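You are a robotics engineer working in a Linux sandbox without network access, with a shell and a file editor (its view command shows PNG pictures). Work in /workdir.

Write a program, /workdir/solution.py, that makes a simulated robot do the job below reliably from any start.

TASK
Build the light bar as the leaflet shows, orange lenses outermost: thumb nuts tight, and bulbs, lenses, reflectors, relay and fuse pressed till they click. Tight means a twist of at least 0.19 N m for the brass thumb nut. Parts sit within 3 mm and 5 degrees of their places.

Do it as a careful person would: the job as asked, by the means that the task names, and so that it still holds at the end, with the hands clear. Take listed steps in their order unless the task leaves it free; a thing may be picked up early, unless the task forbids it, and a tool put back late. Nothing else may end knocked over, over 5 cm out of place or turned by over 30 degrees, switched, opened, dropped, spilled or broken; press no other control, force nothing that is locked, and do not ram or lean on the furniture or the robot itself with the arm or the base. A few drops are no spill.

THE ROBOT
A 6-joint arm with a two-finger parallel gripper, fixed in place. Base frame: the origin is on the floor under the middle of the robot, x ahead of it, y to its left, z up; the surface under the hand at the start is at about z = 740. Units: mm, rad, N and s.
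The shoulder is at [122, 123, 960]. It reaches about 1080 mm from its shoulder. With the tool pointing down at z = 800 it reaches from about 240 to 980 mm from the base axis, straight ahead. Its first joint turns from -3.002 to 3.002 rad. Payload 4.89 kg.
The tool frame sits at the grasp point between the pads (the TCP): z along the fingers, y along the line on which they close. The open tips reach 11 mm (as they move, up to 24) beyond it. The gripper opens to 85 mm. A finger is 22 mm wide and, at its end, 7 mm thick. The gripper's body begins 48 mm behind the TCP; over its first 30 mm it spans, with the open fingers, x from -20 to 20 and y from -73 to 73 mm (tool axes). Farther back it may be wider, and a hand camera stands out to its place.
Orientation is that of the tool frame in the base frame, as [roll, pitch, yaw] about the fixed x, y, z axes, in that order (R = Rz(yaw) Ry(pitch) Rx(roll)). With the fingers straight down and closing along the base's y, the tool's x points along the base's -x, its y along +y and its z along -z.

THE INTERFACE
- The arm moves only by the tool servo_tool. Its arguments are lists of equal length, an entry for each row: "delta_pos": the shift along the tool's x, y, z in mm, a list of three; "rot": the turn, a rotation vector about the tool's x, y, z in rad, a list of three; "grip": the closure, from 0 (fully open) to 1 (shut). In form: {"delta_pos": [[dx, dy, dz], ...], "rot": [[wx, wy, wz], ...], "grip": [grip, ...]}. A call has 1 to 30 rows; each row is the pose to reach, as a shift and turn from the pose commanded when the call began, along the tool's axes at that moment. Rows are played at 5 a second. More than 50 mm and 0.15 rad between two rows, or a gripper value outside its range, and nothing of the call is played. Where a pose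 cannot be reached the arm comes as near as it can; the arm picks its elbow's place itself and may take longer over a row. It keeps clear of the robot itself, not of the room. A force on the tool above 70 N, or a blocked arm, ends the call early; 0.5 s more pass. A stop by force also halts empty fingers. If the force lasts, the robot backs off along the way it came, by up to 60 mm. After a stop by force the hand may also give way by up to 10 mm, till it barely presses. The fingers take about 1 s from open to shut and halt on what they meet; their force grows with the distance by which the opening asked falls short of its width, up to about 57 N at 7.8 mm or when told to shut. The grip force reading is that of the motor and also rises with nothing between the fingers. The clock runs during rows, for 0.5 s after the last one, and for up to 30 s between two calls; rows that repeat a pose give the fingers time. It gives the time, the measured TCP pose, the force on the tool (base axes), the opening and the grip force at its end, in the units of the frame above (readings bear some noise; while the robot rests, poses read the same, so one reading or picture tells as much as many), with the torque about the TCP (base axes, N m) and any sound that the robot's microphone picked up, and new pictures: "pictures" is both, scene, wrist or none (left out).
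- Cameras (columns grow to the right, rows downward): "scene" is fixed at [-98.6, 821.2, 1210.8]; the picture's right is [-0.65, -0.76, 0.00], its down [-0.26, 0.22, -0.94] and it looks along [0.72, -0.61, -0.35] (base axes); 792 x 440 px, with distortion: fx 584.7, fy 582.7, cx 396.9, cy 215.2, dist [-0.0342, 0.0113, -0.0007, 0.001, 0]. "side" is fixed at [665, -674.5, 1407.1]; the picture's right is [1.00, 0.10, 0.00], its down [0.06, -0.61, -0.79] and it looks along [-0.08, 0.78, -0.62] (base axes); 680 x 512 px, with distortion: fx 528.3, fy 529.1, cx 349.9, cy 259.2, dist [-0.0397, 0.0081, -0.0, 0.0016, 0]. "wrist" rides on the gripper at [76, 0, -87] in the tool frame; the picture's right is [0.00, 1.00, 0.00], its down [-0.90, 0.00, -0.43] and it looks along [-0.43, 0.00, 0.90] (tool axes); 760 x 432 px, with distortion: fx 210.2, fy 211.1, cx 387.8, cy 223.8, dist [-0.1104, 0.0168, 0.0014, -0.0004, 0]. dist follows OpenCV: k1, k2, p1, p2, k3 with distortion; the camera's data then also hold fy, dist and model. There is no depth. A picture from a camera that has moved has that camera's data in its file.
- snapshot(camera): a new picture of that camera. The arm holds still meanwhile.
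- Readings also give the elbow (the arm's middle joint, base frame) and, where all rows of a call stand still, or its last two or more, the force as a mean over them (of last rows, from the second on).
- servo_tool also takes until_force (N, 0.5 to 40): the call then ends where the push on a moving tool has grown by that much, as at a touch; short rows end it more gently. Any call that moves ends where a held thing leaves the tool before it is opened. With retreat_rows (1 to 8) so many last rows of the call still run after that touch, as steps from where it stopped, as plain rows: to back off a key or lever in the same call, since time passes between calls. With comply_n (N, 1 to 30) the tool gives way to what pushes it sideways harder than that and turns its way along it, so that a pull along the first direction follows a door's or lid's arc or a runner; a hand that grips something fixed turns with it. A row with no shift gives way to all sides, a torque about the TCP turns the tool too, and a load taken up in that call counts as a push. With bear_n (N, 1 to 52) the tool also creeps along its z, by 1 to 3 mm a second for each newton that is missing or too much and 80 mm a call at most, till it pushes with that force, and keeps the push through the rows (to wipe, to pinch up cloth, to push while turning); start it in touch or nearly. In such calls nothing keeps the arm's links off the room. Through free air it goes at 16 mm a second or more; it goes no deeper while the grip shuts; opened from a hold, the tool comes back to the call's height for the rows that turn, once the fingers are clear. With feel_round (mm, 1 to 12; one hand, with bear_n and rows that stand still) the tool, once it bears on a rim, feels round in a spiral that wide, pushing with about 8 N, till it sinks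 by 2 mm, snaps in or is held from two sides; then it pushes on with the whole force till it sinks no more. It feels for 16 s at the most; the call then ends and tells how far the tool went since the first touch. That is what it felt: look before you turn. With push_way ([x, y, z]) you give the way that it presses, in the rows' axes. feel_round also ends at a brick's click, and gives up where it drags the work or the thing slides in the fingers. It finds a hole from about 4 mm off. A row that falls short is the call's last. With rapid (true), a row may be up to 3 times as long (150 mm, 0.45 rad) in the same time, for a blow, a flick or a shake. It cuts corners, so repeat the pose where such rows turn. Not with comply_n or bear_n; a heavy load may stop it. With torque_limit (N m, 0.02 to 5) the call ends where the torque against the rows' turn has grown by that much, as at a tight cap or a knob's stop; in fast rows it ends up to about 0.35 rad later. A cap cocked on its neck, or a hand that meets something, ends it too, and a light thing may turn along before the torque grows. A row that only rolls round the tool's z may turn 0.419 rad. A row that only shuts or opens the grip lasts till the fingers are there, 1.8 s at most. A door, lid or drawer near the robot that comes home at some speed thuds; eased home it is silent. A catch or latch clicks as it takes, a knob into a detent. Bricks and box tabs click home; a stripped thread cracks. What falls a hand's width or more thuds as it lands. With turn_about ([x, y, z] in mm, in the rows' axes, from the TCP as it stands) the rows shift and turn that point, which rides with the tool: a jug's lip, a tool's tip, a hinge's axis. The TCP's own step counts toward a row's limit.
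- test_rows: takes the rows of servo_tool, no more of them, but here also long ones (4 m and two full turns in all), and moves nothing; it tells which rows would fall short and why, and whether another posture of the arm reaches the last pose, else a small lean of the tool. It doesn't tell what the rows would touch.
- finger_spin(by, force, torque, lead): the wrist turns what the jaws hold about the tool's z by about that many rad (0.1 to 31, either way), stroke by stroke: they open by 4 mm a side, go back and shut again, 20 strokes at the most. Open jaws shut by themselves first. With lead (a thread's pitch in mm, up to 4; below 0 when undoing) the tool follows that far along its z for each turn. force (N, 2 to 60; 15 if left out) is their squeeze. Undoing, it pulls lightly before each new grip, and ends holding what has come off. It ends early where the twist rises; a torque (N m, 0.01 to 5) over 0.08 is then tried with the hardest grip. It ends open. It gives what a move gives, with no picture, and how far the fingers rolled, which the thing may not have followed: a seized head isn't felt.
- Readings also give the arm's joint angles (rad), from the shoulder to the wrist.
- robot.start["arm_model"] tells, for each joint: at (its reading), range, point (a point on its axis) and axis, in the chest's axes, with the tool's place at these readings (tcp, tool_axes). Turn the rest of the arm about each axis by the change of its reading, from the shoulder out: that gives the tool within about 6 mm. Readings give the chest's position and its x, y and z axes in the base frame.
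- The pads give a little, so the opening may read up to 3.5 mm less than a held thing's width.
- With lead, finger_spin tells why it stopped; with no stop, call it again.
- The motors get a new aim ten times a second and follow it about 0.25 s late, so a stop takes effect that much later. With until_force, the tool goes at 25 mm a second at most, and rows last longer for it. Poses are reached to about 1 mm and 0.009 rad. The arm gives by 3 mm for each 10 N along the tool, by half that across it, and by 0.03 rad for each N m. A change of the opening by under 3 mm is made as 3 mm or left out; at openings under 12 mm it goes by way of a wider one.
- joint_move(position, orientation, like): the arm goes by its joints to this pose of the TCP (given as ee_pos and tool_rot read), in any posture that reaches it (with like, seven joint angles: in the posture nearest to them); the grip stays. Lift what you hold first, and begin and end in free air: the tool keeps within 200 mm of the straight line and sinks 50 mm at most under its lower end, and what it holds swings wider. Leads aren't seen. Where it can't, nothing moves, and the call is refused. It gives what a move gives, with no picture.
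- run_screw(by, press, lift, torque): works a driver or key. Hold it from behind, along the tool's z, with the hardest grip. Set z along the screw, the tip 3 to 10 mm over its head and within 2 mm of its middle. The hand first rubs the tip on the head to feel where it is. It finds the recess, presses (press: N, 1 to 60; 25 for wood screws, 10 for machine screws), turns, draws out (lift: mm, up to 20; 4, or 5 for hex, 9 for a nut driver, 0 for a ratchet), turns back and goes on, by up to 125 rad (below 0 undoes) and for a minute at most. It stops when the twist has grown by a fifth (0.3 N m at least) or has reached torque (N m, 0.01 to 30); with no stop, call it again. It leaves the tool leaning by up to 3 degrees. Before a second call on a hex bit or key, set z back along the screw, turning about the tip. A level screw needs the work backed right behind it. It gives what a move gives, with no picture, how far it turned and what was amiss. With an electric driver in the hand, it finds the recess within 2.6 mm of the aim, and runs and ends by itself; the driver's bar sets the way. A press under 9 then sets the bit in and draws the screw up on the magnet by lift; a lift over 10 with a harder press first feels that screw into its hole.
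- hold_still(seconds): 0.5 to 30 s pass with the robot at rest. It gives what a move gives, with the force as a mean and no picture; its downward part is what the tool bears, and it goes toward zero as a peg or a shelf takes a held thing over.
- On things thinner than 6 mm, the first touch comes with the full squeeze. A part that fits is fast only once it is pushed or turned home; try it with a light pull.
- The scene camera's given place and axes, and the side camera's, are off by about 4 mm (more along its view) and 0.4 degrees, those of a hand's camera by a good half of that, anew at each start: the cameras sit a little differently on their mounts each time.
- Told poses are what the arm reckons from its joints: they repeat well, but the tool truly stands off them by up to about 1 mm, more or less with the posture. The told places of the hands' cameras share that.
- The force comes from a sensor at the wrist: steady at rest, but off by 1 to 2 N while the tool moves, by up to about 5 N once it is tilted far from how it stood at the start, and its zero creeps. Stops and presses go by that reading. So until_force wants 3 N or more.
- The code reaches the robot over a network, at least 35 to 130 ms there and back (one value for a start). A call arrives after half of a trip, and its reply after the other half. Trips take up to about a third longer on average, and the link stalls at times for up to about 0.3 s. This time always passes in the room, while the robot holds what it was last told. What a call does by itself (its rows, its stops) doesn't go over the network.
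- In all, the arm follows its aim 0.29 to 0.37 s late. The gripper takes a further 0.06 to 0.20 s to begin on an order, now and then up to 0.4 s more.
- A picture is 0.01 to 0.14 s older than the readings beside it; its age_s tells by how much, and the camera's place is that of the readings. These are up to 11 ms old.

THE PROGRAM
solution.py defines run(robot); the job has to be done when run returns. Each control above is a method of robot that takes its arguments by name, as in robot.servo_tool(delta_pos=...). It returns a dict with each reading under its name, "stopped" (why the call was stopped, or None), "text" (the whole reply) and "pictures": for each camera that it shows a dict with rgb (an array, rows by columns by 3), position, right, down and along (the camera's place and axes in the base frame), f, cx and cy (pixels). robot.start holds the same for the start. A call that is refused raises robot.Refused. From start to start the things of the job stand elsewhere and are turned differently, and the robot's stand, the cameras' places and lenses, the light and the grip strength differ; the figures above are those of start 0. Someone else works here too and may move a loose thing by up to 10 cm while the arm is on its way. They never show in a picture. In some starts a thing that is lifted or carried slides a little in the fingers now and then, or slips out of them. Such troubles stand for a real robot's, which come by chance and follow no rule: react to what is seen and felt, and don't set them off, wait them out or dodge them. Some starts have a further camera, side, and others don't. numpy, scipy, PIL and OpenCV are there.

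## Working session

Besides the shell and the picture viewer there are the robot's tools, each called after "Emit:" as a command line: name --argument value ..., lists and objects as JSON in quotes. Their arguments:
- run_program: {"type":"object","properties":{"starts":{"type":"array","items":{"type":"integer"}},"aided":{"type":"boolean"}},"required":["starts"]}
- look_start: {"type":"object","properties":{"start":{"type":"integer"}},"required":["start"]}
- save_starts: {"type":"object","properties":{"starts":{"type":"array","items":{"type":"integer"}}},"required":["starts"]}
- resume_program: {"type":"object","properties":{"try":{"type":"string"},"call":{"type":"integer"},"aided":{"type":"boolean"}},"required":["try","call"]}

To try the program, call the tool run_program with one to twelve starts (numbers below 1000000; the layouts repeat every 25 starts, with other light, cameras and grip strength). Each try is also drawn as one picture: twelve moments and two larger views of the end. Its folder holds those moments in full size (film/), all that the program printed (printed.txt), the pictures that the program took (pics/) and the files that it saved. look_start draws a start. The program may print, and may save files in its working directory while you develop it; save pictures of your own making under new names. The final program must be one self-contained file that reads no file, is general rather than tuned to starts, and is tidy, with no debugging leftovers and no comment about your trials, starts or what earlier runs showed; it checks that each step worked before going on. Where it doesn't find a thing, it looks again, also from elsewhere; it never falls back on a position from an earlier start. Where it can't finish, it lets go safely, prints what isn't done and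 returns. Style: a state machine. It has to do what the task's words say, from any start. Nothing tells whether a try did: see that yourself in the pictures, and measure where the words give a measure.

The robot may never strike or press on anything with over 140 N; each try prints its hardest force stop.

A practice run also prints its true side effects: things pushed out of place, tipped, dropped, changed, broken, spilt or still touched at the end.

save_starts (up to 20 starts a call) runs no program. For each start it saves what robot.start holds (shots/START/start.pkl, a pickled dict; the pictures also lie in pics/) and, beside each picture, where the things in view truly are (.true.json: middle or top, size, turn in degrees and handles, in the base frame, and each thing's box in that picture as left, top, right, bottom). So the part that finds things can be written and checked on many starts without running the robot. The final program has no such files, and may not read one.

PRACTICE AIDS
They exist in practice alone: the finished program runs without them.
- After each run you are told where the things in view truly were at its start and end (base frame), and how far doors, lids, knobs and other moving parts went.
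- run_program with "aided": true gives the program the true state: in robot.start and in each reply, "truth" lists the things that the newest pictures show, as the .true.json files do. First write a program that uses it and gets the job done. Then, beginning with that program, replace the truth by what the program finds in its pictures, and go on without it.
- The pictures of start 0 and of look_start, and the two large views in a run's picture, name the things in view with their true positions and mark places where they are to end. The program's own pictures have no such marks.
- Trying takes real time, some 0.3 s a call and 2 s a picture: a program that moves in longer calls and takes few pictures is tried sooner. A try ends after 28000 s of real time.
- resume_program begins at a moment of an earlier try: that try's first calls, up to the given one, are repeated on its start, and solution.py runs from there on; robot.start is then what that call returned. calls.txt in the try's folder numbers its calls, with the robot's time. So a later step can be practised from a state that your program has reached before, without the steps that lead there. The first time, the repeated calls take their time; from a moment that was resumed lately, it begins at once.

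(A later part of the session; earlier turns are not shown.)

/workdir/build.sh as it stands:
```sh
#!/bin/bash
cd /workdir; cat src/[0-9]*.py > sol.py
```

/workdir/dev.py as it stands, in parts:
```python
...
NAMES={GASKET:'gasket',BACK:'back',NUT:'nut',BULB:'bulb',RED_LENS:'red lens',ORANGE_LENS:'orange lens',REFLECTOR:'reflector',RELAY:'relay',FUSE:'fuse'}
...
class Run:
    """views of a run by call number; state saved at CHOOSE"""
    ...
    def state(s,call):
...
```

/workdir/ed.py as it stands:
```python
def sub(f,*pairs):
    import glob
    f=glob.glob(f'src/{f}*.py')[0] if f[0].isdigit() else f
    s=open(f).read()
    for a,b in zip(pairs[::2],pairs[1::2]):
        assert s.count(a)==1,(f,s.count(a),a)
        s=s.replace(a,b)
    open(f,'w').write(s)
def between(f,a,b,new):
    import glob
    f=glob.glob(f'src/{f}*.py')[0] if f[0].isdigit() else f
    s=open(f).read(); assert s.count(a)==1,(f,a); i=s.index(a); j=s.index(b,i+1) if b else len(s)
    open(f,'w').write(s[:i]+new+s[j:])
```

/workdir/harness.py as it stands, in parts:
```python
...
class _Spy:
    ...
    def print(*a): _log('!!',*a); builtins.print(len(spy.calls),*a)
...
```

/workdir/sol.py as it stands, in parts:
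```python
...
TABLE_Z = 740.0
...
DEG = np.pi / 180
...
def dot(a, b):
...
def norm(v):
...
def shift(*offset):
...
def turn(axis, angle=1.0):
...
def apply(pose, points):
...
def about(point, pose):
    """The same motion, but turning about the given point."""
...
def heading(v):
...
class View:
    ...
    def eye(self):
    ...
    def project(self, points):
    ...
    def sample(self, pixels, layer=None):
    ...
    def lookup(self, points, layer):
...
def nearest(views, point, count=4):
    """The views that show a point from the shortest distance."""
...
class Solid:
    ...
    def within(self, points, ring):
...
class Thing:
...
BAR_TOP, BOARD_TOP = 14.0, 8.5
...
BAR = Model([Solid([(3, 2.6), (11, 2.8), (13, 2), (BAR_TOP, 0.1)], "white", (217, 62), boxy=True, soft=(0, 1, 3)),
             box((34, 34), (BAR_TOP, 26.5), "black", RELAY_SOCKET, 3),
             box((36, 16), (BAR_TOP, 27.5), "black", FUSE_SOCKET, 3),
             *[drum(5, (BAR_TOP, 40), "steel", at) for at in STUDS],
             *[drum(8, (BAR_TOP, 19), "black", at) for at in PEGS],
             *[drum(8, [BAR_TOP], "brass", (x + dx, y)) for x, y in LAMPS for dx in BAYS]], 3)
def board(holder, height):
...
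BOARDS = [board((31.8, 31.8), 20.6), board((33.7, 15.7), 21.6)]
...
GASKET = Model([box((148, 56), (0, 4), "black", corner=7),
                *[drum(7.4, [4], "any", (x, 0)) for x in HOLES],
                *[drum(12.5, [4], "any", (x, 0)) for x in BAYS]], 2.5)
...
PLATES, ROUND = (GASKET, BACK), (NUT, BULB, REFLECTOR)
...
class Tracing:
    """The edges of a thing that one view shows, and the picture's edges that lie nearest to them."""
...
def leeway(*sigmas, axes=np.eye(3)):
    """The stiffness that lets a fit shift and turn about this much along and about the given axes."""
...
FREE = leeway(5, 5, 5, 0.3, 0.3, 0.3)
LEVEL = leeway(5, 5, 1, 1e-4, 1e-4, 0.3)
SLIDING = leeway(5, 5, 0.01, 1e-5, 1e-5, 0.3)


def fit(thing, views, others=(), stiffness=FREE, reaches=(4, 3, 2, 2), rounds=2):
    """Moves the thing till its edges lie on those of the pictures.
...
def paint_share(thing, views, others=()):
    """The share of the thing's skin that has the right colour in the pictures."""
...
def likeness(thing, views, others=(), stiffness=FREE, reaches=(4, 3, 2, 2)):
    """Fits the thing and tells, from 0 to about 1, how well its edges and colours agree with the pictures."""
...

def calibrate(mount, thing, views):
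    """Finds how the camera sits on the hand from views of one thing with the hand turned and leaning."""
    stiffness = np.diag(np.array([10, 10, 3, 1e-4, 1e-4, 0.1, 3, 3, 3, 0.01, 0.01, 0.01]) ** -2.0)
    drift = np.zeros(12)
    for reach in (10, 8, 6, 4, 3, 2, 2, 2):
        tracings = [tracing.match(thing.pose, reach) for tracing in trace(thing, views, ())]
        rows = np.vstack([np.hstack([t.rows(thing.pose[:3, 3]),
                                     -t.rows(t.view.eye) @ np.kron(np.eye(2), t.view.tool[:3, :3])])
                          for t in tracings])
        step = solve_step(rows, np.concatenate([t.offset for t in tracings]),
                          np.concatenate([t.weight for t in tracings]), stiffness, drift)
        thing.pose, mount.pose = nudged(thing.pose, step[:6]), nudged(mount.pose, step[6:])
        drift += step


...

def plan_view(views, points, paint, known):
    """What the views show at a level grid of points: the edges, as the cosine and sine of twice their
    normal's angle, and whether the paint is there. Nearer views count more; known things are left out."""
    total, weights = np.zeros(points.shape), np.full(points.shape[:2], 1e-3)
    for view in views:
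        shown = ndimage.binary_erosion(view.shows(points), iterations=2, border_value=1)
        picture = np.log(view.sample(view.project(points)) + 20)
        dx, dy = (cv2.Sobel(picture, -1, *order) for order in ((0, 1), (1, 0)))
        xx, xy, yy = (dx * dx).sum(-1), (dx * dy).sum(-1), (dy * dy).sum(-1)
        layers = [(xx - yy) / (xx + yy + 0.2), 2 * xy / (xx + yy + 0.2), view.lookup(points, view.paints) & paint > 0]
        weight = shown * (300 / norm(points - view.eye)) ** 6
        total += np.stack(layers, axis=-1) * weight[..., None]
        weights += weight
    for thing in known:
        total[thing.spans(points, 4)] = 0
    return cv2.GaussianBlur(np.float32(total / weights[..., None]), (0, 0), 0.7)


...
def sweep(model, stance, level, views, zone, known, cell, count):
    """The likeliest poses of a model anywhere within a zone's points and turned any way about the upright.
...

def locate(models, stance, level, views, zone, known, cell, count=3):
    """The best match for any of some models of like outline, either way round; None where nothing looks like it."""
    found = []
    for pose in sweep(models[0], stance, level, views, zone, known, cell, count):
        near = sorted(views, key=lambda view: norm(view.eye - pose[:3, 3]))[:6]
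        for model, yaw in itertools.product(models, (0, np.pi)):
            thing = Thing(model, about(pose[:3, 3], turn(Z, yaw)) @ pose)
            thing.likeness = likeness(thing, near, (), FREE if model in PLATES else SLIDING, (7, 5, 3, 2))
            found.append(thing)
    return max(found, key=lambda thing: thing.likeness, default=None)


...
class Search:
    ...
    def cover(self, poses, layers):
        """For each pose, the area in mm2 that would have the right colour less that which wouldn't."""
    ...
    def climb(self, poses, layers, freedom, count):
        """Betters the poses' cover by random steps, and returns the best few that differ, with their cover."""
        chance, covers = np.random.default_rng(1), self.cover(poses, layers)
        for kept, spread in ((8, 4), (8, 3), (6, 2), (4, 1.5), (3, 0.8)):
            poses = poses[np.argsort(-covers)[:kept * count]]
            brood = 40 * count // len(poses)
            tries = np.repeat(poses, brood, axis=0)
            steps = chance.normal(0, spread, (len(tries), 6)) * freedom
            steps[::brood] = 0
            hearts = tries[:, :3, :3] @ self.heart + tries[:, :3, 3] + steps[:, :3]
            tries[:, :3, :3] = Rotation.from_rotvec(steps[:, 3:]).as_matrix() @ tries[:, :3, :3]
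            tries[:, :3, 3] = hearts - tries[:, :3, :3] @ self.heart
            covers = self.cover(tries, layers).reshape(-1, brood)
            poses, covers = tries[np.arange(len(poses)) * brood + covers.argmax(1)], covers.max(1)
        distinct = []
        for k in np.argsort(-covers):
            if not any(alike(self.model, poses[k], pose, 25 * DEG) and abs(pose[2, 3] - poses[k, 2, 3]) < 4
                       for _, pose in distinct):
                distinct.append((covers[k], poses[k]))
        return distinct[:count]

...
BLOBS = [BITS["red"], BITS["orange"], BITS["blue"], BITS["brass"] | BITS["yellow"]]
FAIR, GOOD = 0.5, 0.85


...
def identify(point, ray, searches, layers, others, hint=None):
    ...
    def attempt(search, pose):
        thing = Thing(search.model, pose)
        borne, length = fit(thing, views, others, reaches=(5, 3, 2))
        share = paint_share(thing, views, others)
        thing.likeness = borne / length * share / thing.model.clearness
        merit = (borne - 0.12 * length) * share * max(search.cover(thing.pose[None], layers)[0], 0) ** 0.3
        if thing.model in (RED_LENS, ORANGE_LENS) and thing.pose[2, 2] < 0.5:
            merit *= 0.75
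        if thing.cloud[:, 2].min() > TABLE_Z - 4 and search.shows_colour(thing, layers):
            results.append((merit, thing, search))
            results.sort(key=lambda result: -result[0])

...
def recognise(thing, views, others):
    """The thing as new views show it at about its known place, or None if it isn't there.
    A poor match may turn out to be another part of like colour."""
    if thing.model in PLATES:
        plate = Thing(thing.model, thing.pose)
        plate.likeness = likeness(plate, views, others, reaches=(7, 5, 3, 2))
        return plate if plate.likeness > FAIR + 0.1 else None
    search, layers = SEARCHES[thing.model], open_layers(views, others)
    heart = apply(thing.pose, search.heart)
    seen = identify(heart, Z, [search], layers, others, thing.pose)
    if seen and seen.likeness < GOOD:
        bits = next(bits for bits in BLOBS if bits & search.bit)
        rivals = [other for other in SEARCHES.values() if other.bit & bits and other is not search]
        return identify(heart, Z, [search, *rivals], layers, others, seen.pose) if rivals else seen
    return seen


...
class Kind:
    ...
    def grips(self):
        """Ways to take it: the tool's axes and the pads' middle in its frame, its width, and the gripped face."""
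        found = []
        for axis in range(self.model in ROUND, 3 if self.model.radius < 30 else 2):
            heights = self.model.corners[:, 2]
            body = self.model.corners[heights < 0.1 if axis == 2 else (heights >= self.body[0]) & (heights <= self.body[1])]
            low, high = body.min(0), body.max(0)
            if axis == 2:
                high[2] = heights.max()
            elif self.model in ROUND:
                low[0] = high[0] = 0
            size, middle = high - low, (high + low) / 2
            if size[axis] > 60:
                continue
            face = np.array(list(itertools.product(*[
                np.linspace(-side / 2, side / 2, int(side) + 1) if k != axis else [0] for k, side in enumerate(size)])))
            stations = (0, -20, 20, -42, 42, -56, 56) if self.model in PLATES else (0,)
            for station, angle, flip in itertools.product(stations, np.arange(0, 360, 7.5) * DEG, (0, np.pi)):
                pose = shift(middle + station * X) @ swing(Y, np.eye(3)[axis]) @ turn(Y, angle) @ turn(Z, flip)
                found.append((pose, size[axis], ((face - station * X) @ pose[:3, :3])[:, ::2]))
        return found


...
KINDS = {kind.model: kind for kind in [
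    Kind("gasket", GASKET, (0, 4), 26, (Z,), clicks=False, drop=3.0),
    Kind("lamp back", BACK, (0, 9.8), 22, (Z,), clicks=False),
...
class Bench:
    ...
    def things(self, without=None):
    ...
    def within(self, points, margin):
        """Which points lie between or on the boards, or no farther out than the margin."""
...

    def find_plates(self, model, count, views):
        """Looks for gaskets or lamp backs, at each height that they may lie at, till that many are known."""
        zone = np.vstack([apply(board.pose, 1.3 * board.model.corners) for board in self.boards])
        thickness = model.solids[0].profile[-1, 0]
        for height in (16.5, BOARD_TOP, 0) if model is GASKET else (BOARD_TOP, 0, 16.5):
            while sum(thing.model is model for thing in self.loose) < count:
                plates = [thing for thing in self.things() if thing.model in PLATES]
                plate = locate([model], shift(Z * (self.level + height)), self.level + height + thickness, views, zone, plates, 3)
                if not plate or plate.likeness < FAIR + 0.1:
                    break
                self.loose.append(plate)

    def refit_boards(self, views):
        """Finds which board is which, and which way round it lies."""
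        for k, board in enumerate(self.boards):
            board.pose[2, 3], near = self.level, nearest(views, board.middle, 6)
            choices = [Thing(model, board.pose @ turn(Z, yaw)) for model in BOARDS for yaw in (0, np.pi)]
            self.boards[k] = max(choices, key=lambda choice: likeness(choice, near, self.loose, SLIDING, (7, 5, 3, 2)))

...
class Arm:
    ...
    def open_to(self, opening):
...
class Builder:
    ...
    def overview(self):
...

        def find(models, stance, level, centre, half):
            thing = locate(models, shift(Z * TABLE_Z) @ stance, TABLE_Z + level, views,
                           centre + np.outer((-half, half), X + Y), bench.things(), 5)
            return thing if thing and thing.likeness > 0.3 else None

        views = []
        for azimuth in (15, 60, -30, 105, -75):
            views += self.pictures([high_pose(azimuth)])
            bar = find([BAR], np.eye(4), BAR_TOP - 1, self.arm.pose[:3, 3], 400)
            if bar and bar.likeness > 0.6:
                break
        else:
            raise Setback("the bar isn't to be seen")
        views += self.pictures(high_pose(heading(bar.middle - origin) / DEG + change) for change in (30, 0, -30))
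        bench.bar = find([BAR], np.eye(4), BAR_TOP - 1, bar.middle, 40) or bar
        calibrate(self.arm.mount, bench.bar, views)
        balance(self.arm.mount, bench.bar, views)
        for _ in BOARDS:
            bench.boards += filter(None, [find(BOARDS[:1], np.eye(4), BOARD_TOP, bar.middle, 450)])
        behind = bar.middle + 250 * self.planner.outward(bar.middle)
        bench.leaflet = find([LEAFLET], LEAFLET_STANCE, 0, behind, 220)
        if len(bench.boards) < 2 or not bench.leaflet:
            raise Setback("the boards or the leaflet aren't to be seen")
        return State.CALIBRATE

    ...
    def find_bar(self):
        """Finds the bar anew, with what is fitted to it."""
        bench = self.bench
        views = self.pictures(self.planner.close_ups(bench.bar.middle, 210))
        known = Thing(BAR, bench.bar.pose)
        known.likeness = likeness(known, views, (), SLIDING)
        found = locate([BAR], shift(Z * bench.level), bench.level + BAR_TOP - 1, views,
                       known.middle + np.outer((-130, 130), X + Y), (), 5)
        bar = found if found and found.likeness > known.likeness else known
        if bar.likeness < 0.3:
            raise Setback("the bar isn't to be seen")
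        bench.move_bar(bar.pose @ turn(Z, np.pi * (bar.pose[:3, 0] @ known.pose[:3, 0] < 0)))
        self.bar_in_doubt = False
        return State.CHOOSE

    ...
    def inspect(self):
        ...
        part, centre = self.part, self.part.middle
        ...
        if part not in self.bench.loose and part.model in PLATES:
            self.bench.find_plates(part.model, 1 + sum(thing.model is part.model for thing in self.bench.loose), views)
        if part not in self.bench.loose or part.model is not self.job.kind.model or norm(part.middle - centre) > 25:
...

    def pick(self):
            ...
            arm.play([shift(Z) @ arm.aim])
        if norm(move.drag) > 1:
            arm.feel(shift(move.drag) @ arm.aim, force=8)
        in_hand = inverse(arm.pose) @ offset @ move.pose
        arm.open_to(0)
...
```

View /workdir/v/o.png

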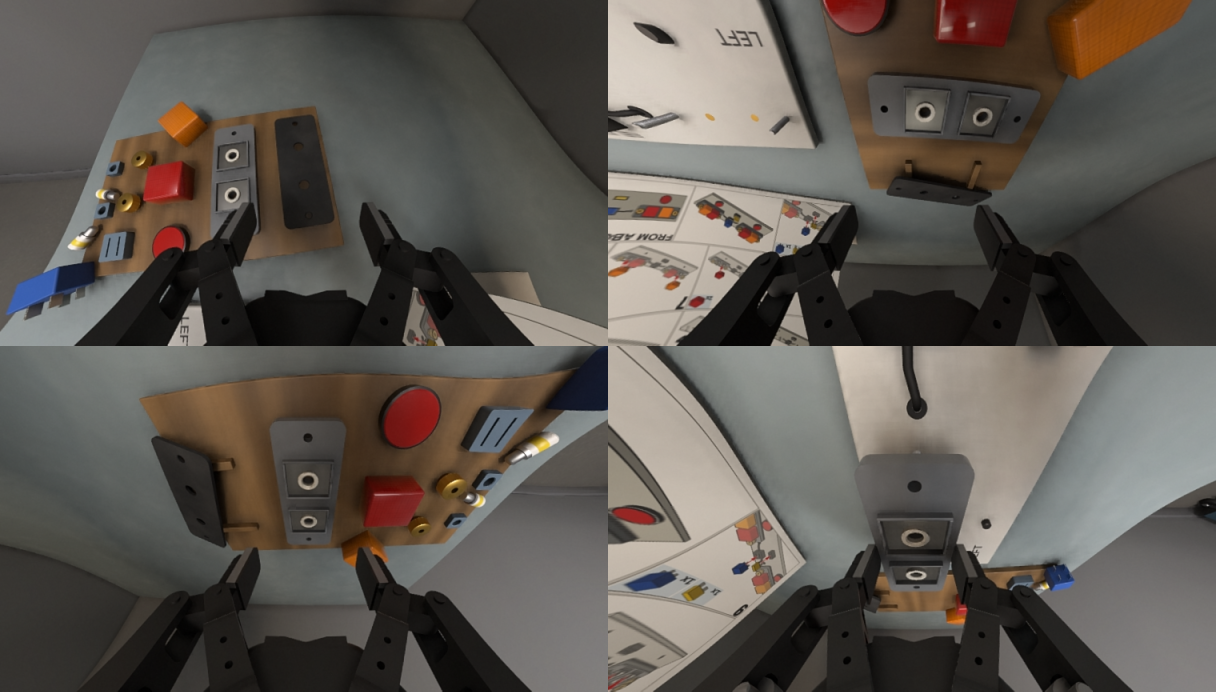

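```bash
cd /workdir && python - <<'E'
from ed import *
sub('45','''def plan_view(views, points, paint, known):
    """What the views show at a level grid of points: the edges, as the cosine and sine of twice their
    normal's angle, and whether the paint is there. Nearer views count more; known things are left out."""
''','''def edge_layers(rgb, painted):
    """A picture's edges, as the cosine and sine of twice their normal's angle, and where it has a paint."""
    dx, dy = (cv2.Sobel(np.log(rgb + 20), -1, *order) for order in ((0, 1), (1, 0)))
    xx, xy, yy = dot(dx, dx), dot(dx, dy), dot(dy, dy)
    return np.float32(np.stack([(xx - yy) / (xx + yy + 0.2), 2 * xy / (xx + yy + 0.2), painted], axis=-1))


def plan_view(views, points, paint, known):
    """The edge layers of a level grid of points. Nearer views count more; known things are left out."""
''','''        picture = np.log(view.sample(view.project(points)) + 20)
        dx, dy = (cv2.Sobel(picture, -1, *order) for order in ((0, 1), (1, 0)))
        xx, xy, yy = (dx * dx).sum(-1), (dx * dy).sum(-1), (dy * dy).sum(-1)
        layers = [(xx - yy) / (xx + yy + 0.2), 2 * xy / (xx + yy + 0.2), view.lookup(points, view.paints) & paint > 0]
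''','''        layers = edge_layers(view.sample(view.project(points)), view.lookup(points, view.paints) & paint > 0)
''','np.stack(layers, axis=-1) * weight','layers * weight')
between('45','def locate(',None,'''def locate(model, stance, level, views, zone, known):
    """The best match for a thing that stands on the table, either way round; None where nothing looks like it."""
    found = []
    for pose, yaw in itertools.product(sweep(model, stance, level, views, zone, known, 5, 3), (0, np.pi)):
        thing = Thing(model, about(pose[:3, 3], turn(Z, yaw)) @ pose)
        near = sorted(views, key=lambda view: norm(view.eye - pose[:3, 3]))[:6]
        thing.likeness = likeness(thing, near, (), SLIDING, (7, 5, 3, 2))
        found.append(thing)
    return max(found, key=lambda thing: thing.likeness, default=None)


def thickness(plate):
    return plate.solids[0].profile[-1, 0]


def rummage(model, point, views, known):
    """The likeliest poses of a plate that lies anyhow near a point, found by random steps toward blurred edges."""
    chance, paint = np.random.default_rng(0), np.bincount(model.paints).argmax()
    rim = np.flatnonzero((model.points[:, 2] == thickness(model)) & (model.solids[0].within(model.points, 0) < 0.5))[::5]
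    inner = np.array([(x, y, thickness(model)) for x in (-66, -52, 0, 52, 66) for y in (-18, 18)])
    samples = np.vstack([model.points[rim], model.points[rim] + model.ways[rim], inner])
    sharp = {view: edge_layers(view.rgb, view.paints & paint > 0) for view in views}
    for (view, layers), thing in itertools.product(sharp.items(), known):
        for pixel in view.project(apply(thing.pose, thing.model.points[Tracing(thing, view, ()).index])):
            cv2.circle(layers, np.int32(pixel + 0.5), 3, (0, 0, 0), -1)

    def scores(poses, blurred):
        points, total = samples @ poses[:, :3, :3].transpose(0, 2, 1) + poses[:, None, :3, 3], 0
        for view, layers in blurred.items():
            pixels, ahead, painted = np.split(view.project(points), [len(rim), 2 * len(rim)], axis=1)
            edges, angles = view.sample(pixels, layers), 2 * heading((ahead - pixels).T).T
            total += (edges[..., 0] * np.cos(angles) - edges[..., 1] * np.sin(angles)).clip(0, 1).mean(1)
            total += 0.3 * view.sample(painted, layers)[..., 2].mean(1)
        return total * (points[..., 2].min(1) > TABLE_Z)

    poses = np.array([shift(*point[:2] + chance.uniform(-70, 70, 2), TABLE_Z + chance.uniform(0, 35))
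                      @ turn(chance.normal(0, 0.15, 3)) @ turn(Z, chance.uniform(0, np.pi)) for _ in range(6000)])
    merits = None
    for blur, kept in ((12, 300), (10, 200), (8, 120), (6, 80), (5, 50), (4, 30), (3, 20), (2, 12), (1.5, 8)):
        blurred = {view: cv2.GaussianBlur(layers, (0, 0), blur) * np.float32([0.6 * blur, 0.6 * blur, 1])
                   for view, layers in sharp.items()}
        merits = scores(poses, blurred) if merits is None else merits
        poses, merits = evolve(poses[np.argsort(-merits)[:kept]], 4000 // kept, chance, model.middle,
                               0.5 * blur * np.array([1, 1, 0.7, 0.016, 0.016, 0.02]), lambda tries: scores(tries, blurred))
    return poses[np.argsort(-merits)[:3]]


def confirm_plate(model, pose, views, others):
    """The plate as the views show it near a pose; None if they don't, or show the other kind of plate."""
    merits = {}
    for rival in PLATES:
        plate = Thing(rival, pose @ shift(Z * (thickness(model) - thickness(rival))))
        merits[plate] = merit(plate, views, others, (7, 5, 3, 2))
    plate = max(merits, key=merits.get)
    return plate if plate.model is model and plate.likeness > FAIR + 0.1 else None


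''')
sub('40','def calibrate(mount','''def merit(thing, views, others, reaches):
    """Fits the thing, sets its likeness, and tells how much of the pictures it explains."""
    borne, length = fit(thing, views, others, FREE, reaches)
    share = paint_share(thing, views, others)
    thing.likeness = borne / length * share / thing.model.clearness
    return (borne - 0.12 * length) * share


def evolve(poses, brood, chance, pivot, spreads, score):
    """Tries random steps from each pose, turning it about a point of its own; returns the best ones and their scores."""
    tries = np.repeat(poses, brood, axis=0)
    steps = chance.normal(0, 1, (len(tries), 6)) * spreads
    steps[::brood] = 0
    pivots = tries[:, :3, :3] @ pivot + tries[:, :3, 3] + steps[:, :3]
    tries[:, :3, :3] = Rotation.from_rotvec(steps[:, 3:]).as_matrix() @ tries[:, :3, :3]
    tries[:, :3, 3] = pivots - tries[:, :3, :3] @ pivot
    scores = score(tries).reshape(-1, brood)
    return tries[np.arange(len(poses)) * brood + scores.argmax(1)], scores.max(1)


def calibrate(mount''','SLIDING = leeway(5, 5, 0.01, 1e-5, 1e-5, 0.3)\n','SLIDING = leeway(5, 5, 0.01, 1e-5, 1e-5, 0.3)\nFAIR, GOOD = 0.5, 0.85  # of likeness\n')
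between('50','            brood = 40 * count','        distinct = []','''            poses, covers = evolve(poses, 40 * count // len(poses), chance, self.heart, spread * np.array(freedom),
                                   lambda tries: self.cover(tries, layers))
''')
sub('50','FAIR, GOOD = 0.5, 0.85\n','','''        borne, length = fit(thing, views, others, reaches=(5, 3, 2))
        share = paint_share(thing, views, others)
        thing.likeness = borne / length * share / thing.model.clearness
        merit = (borne - 0.12 * length) * share * max(''','''        worth = merit(thing, views, others, (5, 3, 2)) * max(''','merit *= 0.75','worth *= 0.75','results.append((merit,','results.append((worth,',
'''        plate = Thing(thing.model, thing.pose)
        plate.likeness = likeness(plate, views, others, reaches=(7, 5, 3, 2))
        return plate if plate.likeness > FAIR + 0.1 else None
''','''        return confirm_plate(thing.model, thing.pose, views, others)
''')
between('60','    def find_plates(','    def refit_boards','''    def add_plate(self, model, guesses, views):
        """Adds the plate that fits best near any of the guessed poses, and tells whether there is a new one."""
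        found = []
        for pose in guesses:
            plate = confirm_plate(model, pose, nearest(views, pose[:3, 3], 5), ())
            if plate and all(norm(plate.middle - other.middle) > 20 for other in self.things() if other.model is model):
                found.append(plate)
        self.loose += sorted(found, key=lambda plate: -plate.likeness)[:1]
        return bool(found)

    def find_plate_near(self, model, point, views):
        near = nearest(views, point)
        return len(near) > 1 and self.add_plate(model, rummage(model, point, near, self.things()), views)

    def find_plates(self, model, count, views):
        """Looks for gaskets or lamp backs till that many are known: lying flat at any likely height, or else tilted."""
        zone, hints = np.vstack([apply(board.pose, 1.7 * board.model.corners) for board in self.boards]), []

        def missing():
            return sum(thing.model is model for thing in self.loose) < count

        for height in (16.5, BOARD_TOP, 0) if model is GASKET else (BOARD_TOP, 0, 16.5):
            while missing():
                known = [thing for thing in self.things() if thing.model in PLATES]
                bottom = self.level + height
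                guesses = sweep(model, shift(Z * bottom), bottom + thickness(model), views, zone, known, 3, 3)
                if not self.add_plate(model, guesses, views):
                    hints += guesses
                    break
        for hint in hints:
            if missing():
                self.find_plate_near(model, hint[:3, 3], views)

''')
sub('80','''        def find(models, stance, level, centre, half):
            thing = locate(models, shift(Z * TABLE_Z) @ stance, TABLE_Z + level, views,
                           centre + np.outer((-half, half), X + Y), bench.things(), 5)''','''        def find(model, stance, level, centre, half):
            thing = locate(model, shift(Z * TABLE_Z) @ stance, TABLE_Z + level, views,
                           centre + np.outer((-half, half), X + Y), bench.things())''',
'bar = find([BAR], np.eye(4), BAR_TOP - 1, self','bar = find(BAR, np.eye(4), BAR_TOP - 1, self','find([BAR]','find(BAR','find(BOARDS[:1]','find(BOARDS[0]',
'locate([BAR]','locate(BAR','X + Y), (), 5)','X + Y), ())',
'self.bench.find_plates(part.model, 1 + sum(thing.model is part.model for thing in self.bench.loose), views)','self.bench.find_plate_near(part.model, centre, views)',
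'''        if norm(move.drag) > 1:
''','''        if norm(move.drag) > 2:
            arm.open_to(move.width + 6)
''')
sub('55','drop=3.0','drop=6.0','''            elif self.model in ROUND:
                low[0] = high[0] = 0
''','''            elif self.model in ROUND:
                low[0] = high[0] = 0
            elif self.model in PLATES:
                low[0], high[0] = low[0] + 9, high[0] - 9
''')
E
./build.sh; cat > a3.py <<'E'
from dev import *
R=Run('013')
for ks,pt,st in (((41,42,43),(927,580,759),39),((44,45,46),(940,600,759),39),((63,64,65),(857,351,765),62),((139,140,141,142)[1:],(880,330,765),62),((32,33,34),(900,540,759),39)):
  for M in PLATES:
    b=R.state(st)[0]; V=[R[k] for k in ks]; pt=np.array(pt,float)
    b.loose=[t for t in b.loose if not(t.model in PLATES and norm(t.middle-pt)<60)]
    t0=time.time(); ok=b.find_plate_near(M,pt,V); t=b.loose[-1]
    print(ks,NAMES[M],ok,(t.middle,t.pose[:3,2],round(heading(t.pose[:3,0])/DEG),round(t.likeness,2)) if ok else '',round(time.time()-t0,1))
b=R.state(39)[0]; b.loose=[t for t in b.loose if t.model not in PLATES]; V=[R[k] for k in range(66,110)]
for M in PLATES:
    t0=time.time(); b.find_plates(M,2,V); print([(t.middle,round(t.likeness,2)) for t in b.loose if t.model is M],time.time()-t0)
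E
python a3.py; N=1 python t7.py 1 4 9 10 16 14
```

```text
(41, 42, 43) gasket True (array([961.95, 585.15, 756.01]), array([0.26, 0.02, 0.96]), 74, np.float64(1.48)) 1.8
(41, 42, 43) back False  1.7
(44, 45, 46) gasket True (array([963.13, 585.54, 755.64]), array([0.26, 0.02, 0.96]), 74, np.float64(1.58)) 1.8
(44, 45, 46) back False  1.8
(63, 64, 65) gasket False  1.6
(63, 64, 65) back False  1.7
(140, 141, 142) gasket True (array([857.04, 350.91, 771.09]), array([ 0., -0.,  1.]), 90, np.float64(1.5)) 1.7
(140, 141, 142) back False  1.7
(32, 33, 34) gasket False  1.8
(32, 33, 34) back True (array([842.01, 574.29, 756.47]), array([ 0.01, -0.  ,  1.  ]), 94, np.float64(1.23)) 1.8
[(array([ 924.99, -134.57,  759.04]), np.float64(1.52))] 32.4438042640686
[(array([ 837.03, -184.78,  756.25]), np.float64(1.25)), (array([856.94, 350.81, 761.39]), np.float64(1.19))] 5.3683762550354
1 gas 8.4(53,52,21)s-9[-13.65   0.1    0.  ] 1s
4 gas FAIL[929. 584. 759.][ 0.   -0.01  1.  ] NOFINAL 1s
9 gas 6.0(-46,-45,19)s-5[-8.81  0.31  0.  ] 0s
10 gas 6.1(46,45,19)s-5[-8.8   0.36  0.  ] 0s
16 gas 6.1(-45,-45,16) 0s
14  1s
```

```bash
cd /workdir && ls && wc -l src/*.py && cat build.sh mk.py harness.py
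```

```text
a1.py
a2.py
a3.py
ba.pkl
build.sh
close1.pkl
close2.pkl
collect.py
cols.pkl
dev.py
dev0.py
ed.py
harness.py
lg.sh
lib0.py
mk.py
mont.py
mounts.pkl
mounts_ba.pkl
pics
runs
shots
sol.py
solution.py
src
start0
t1.py
t2.py
t3.py
t4.py
t5.py
t6.py
t7.py
t8.py
v
   109 src/00_head.py
    58 src/10_kin.py
   111 src/20_view.py
   154 src/30_solids.py
    56 src/35_models.py
   161 src/40_fit.py
   112 src/45_sweep.py
   209 src/50_find.py
    96 src/55_job.py
   138 src/60_scene.py
   252 src/65_plan.py
   115 src/70_arm.py
   412 src/80_build.py
  1983 total
#!/bin/bash
cd /workdir; cat src/[0-9]*.py > sol.py
# mk.py [only=0,2,..] [resume=RUN:CALL]  -> solution.py with dev harness
import sys,os,pickle,base64
os.system('./build.sh'); a=dict(x.split('=') for x in sys.argv[1:]); res=None
if 'resume' in a:
    r,c=a['resume'].split(':'); res=base64.b64encode(pickle.load(open(f'runs/{r}/rec.pkl','rb'))['saves'][int(c)])
only=[int(i) for i in a['only'].split(',')] if 'only' in a else None
open('solution.py','w').write(open('sol.py').read()+open('harness.py').read()+f'_ONLY={only}\n_RESUME={res}\n'+(open(a['extra']).read() if 'extra' in a else ''))


# ======== dev harness
import pickle, io, base64, time, traceback
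np.set_printoptions(precision=2, suppress=True, linewidth=200)
_MODELS=[BAR,*BOARDS,LEAFLET,*KINDS,*KINDS.values()]
class _P(pickle.Pickler):
    def persistent_id(s,o):
        if isinstance(o,(Model,Kind)): return ('m',[o is m for m in _MODELS].index(True))
        if isinstance(o,type) and o in (Thing,Job,Bench,Mount,Move): return ('c',o.__name__)
class _U(pickle.Unpickler):
    def persistent_load(s,p): return _MODELS[p[1]] if p[0]=='m' else globals()[p[1]]
def _dumps(o):
    f=io.BytesIO(); _P(f).dump(o); return f.getvalue()
_LOG=[]
def _log(*a): _LOG.append(' '.join(str(x) for x in a))
def _name(m): return KINDS[m].name if m in KINDS else 'bar' if m is BAR else 'leaflet' if m is LEAFLET else 'board'
class _Spy:
    def __init__(s,robot): s.r=robot; s.start=robot.start; s.Refused=robot.Refused; s.calls=[]; s.npic=0
    def __getattr__(s,name):
        def f(**kw):
            r=getattr(s.r,name)(**kw); q=dict(r); q['pictures']={k:{a:b for a,b in p.items() if a!='rgb'} for k,p in r['pictures'].items()}
            s.calls.append((name,kw,q))
            o={k:v for k,v in kw.items() if k not in('delta_pos','rot','grip','pictures','push_way')}
            extra=[l for l in r['text'].split('\n') if l.split(':')[0] not in ('time','ee_pos','tool_rot','wrist_force','moment','grip_width','grasp_force','joint angles','elbow','chest position','chest axes','mean force',"joints allow a turn about the tool's z of",'truth') and not l.startswith('stopped')]
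            _log(f"   #{len(s.calls)} t{r['time']:.0f} {name[:5]}{len(kw.get('grip',[]))}{'P' if r['pictures'] else ''} {o or ''} {r['ee_pos']} F{r['wrist_force']} Mz{r['moment'][2]} w{r['grip_width']} g{r['grasp_force']}",(r['stopped'] or '')[:60],'|'.join(extra)[:120])
            return r
        return f
_lk=likeness
def likeness(thing,views,*a,**k):
    p=thing.pose; m=thing.middle; r=_lk(thing,views,*a,**k)
    if len(views)<3 and not _Q or len(a)>1 and len(views)==3 and thing.model in KINDS: _log(f'   like {_name(thing.model)} {r:.2f} d{thing.middle-m} r{rotvec(thing.pose@inverse(p))/DEG}')
    return r
_Q=[]; _fh=find_in_hand
def find_in_hand(model,in_hand,skew,view):
    _Q.append(1); t=_fh(model,in_hand,skew,view); _Q.pop(); n=inverse(view.tool)@t.pose
    _log(f'   held {t.likeness:.2f} d{apply(n,model.middle)-apply(in_hand,model.middle)} r{rotvec(n@inverse(in_hand))/DEG} at{t.middle}'); return t
def run(robot,save=True):
    spy=_Spy(robot); t0=time.time(); state=State.OVERVIEW; saves={}
    if _RESUME:
        bench,jobs,mount,start,surveys=_U(io.BytesIO(base64.b64decode(_RESUME))).load(); spy.start={**start,**robot.start,'arm_model':start['arm_model']}
    b=Builder(spy)
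    if _RESUME:
        b.bench=b.planner.bench=bench; b.jobs=jobs; b.arm.mount=mount; b.surveys=surveys; state=State.CHOOSE
        for j,n in zip(jobs,leaflet_jobs()): j.spot=n.spot if not _ONLY else j.spot
    elif _ONLY: b.jobs=[b.jobs[i] for i in _ONLY]
    def wrap_(st):
        f=getattr(b,st.name.lower(),None)
        def g():
            if st is State.CHOOSE: saves[len(spy.calls)]=_dumps((b.bench,b.jobs,b.arm.mount,{k:spy.start[k] for k in('arm_model','chest position')},b.surveys))
            else: _log(st.name,b.job or '',f'@{len(spy.calls)} real{time.time()-t0:.0f}')
            r=f()
            if st is State.SURVEY: _log('   ',[(_name(t.model)[:6],round(float(t.likeness),1)) for t in b.bench.loose],'cloth',len(b.bench.cloth))
            if st is State.CALIBRATE: _log('   bar',b.bench.bar.pose[:3,3],'mount',b.arm.mount.pose[:3,3])
            if r is State.PICK:
                m=b.move; L=lambda p:int(angle_between(p[:3,2],-Z)/DEG*(1 if p[2,0]>-.02 else -1))
                _log(f'   part {b.part.middle} z{b.part.pose[:3,2]} {b.part.likeness:.2f} move {m.cost:.1f} final={m.final} skew {m.skew/DEG:.0f} lean {L(m.pose@m.grip)},{L(m.target@m.grip)} w{m.width:.1f} open{m.opening:.0f} tip{apply(m.grip,Z*finger_tip(m.width))}')
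            if st is State.INSERT: _log('   seat',b.seat[:3,3])
            return r
        setattr(b,st.name.lower(),g)
    for st in State: wrap_(st)
    h=b.height
    def height(): v=h(); _log(f'   height {v:.1f}'); return v
    b.height=height
    global print
    import builtins
    def print(*a): _log('!!',*a); builtins.print(len(spy.calls),*a)
    try: b.run(state)
    except BaseException: _log(traceback.format_exc()); builtins.print(traceback.format_exc()[-600:])
    builtins.print(f'done {sum(j.done for j in b.jobs)}/{len(b.jobs)} calls {len(spy.calls)} real {time.time()-t0:.0f}')
    if save:
        open('log.txt','w').write('\n'.join(_LOG)+'\n'); pickle.dump(dict(start={k:v for k,v in spy.start.items() if k!='pictures'},calls=spy.calls,saves=saves,resume=_RESUME,only=_ONLY),open('rec.pkl','wb'))
    return b
```

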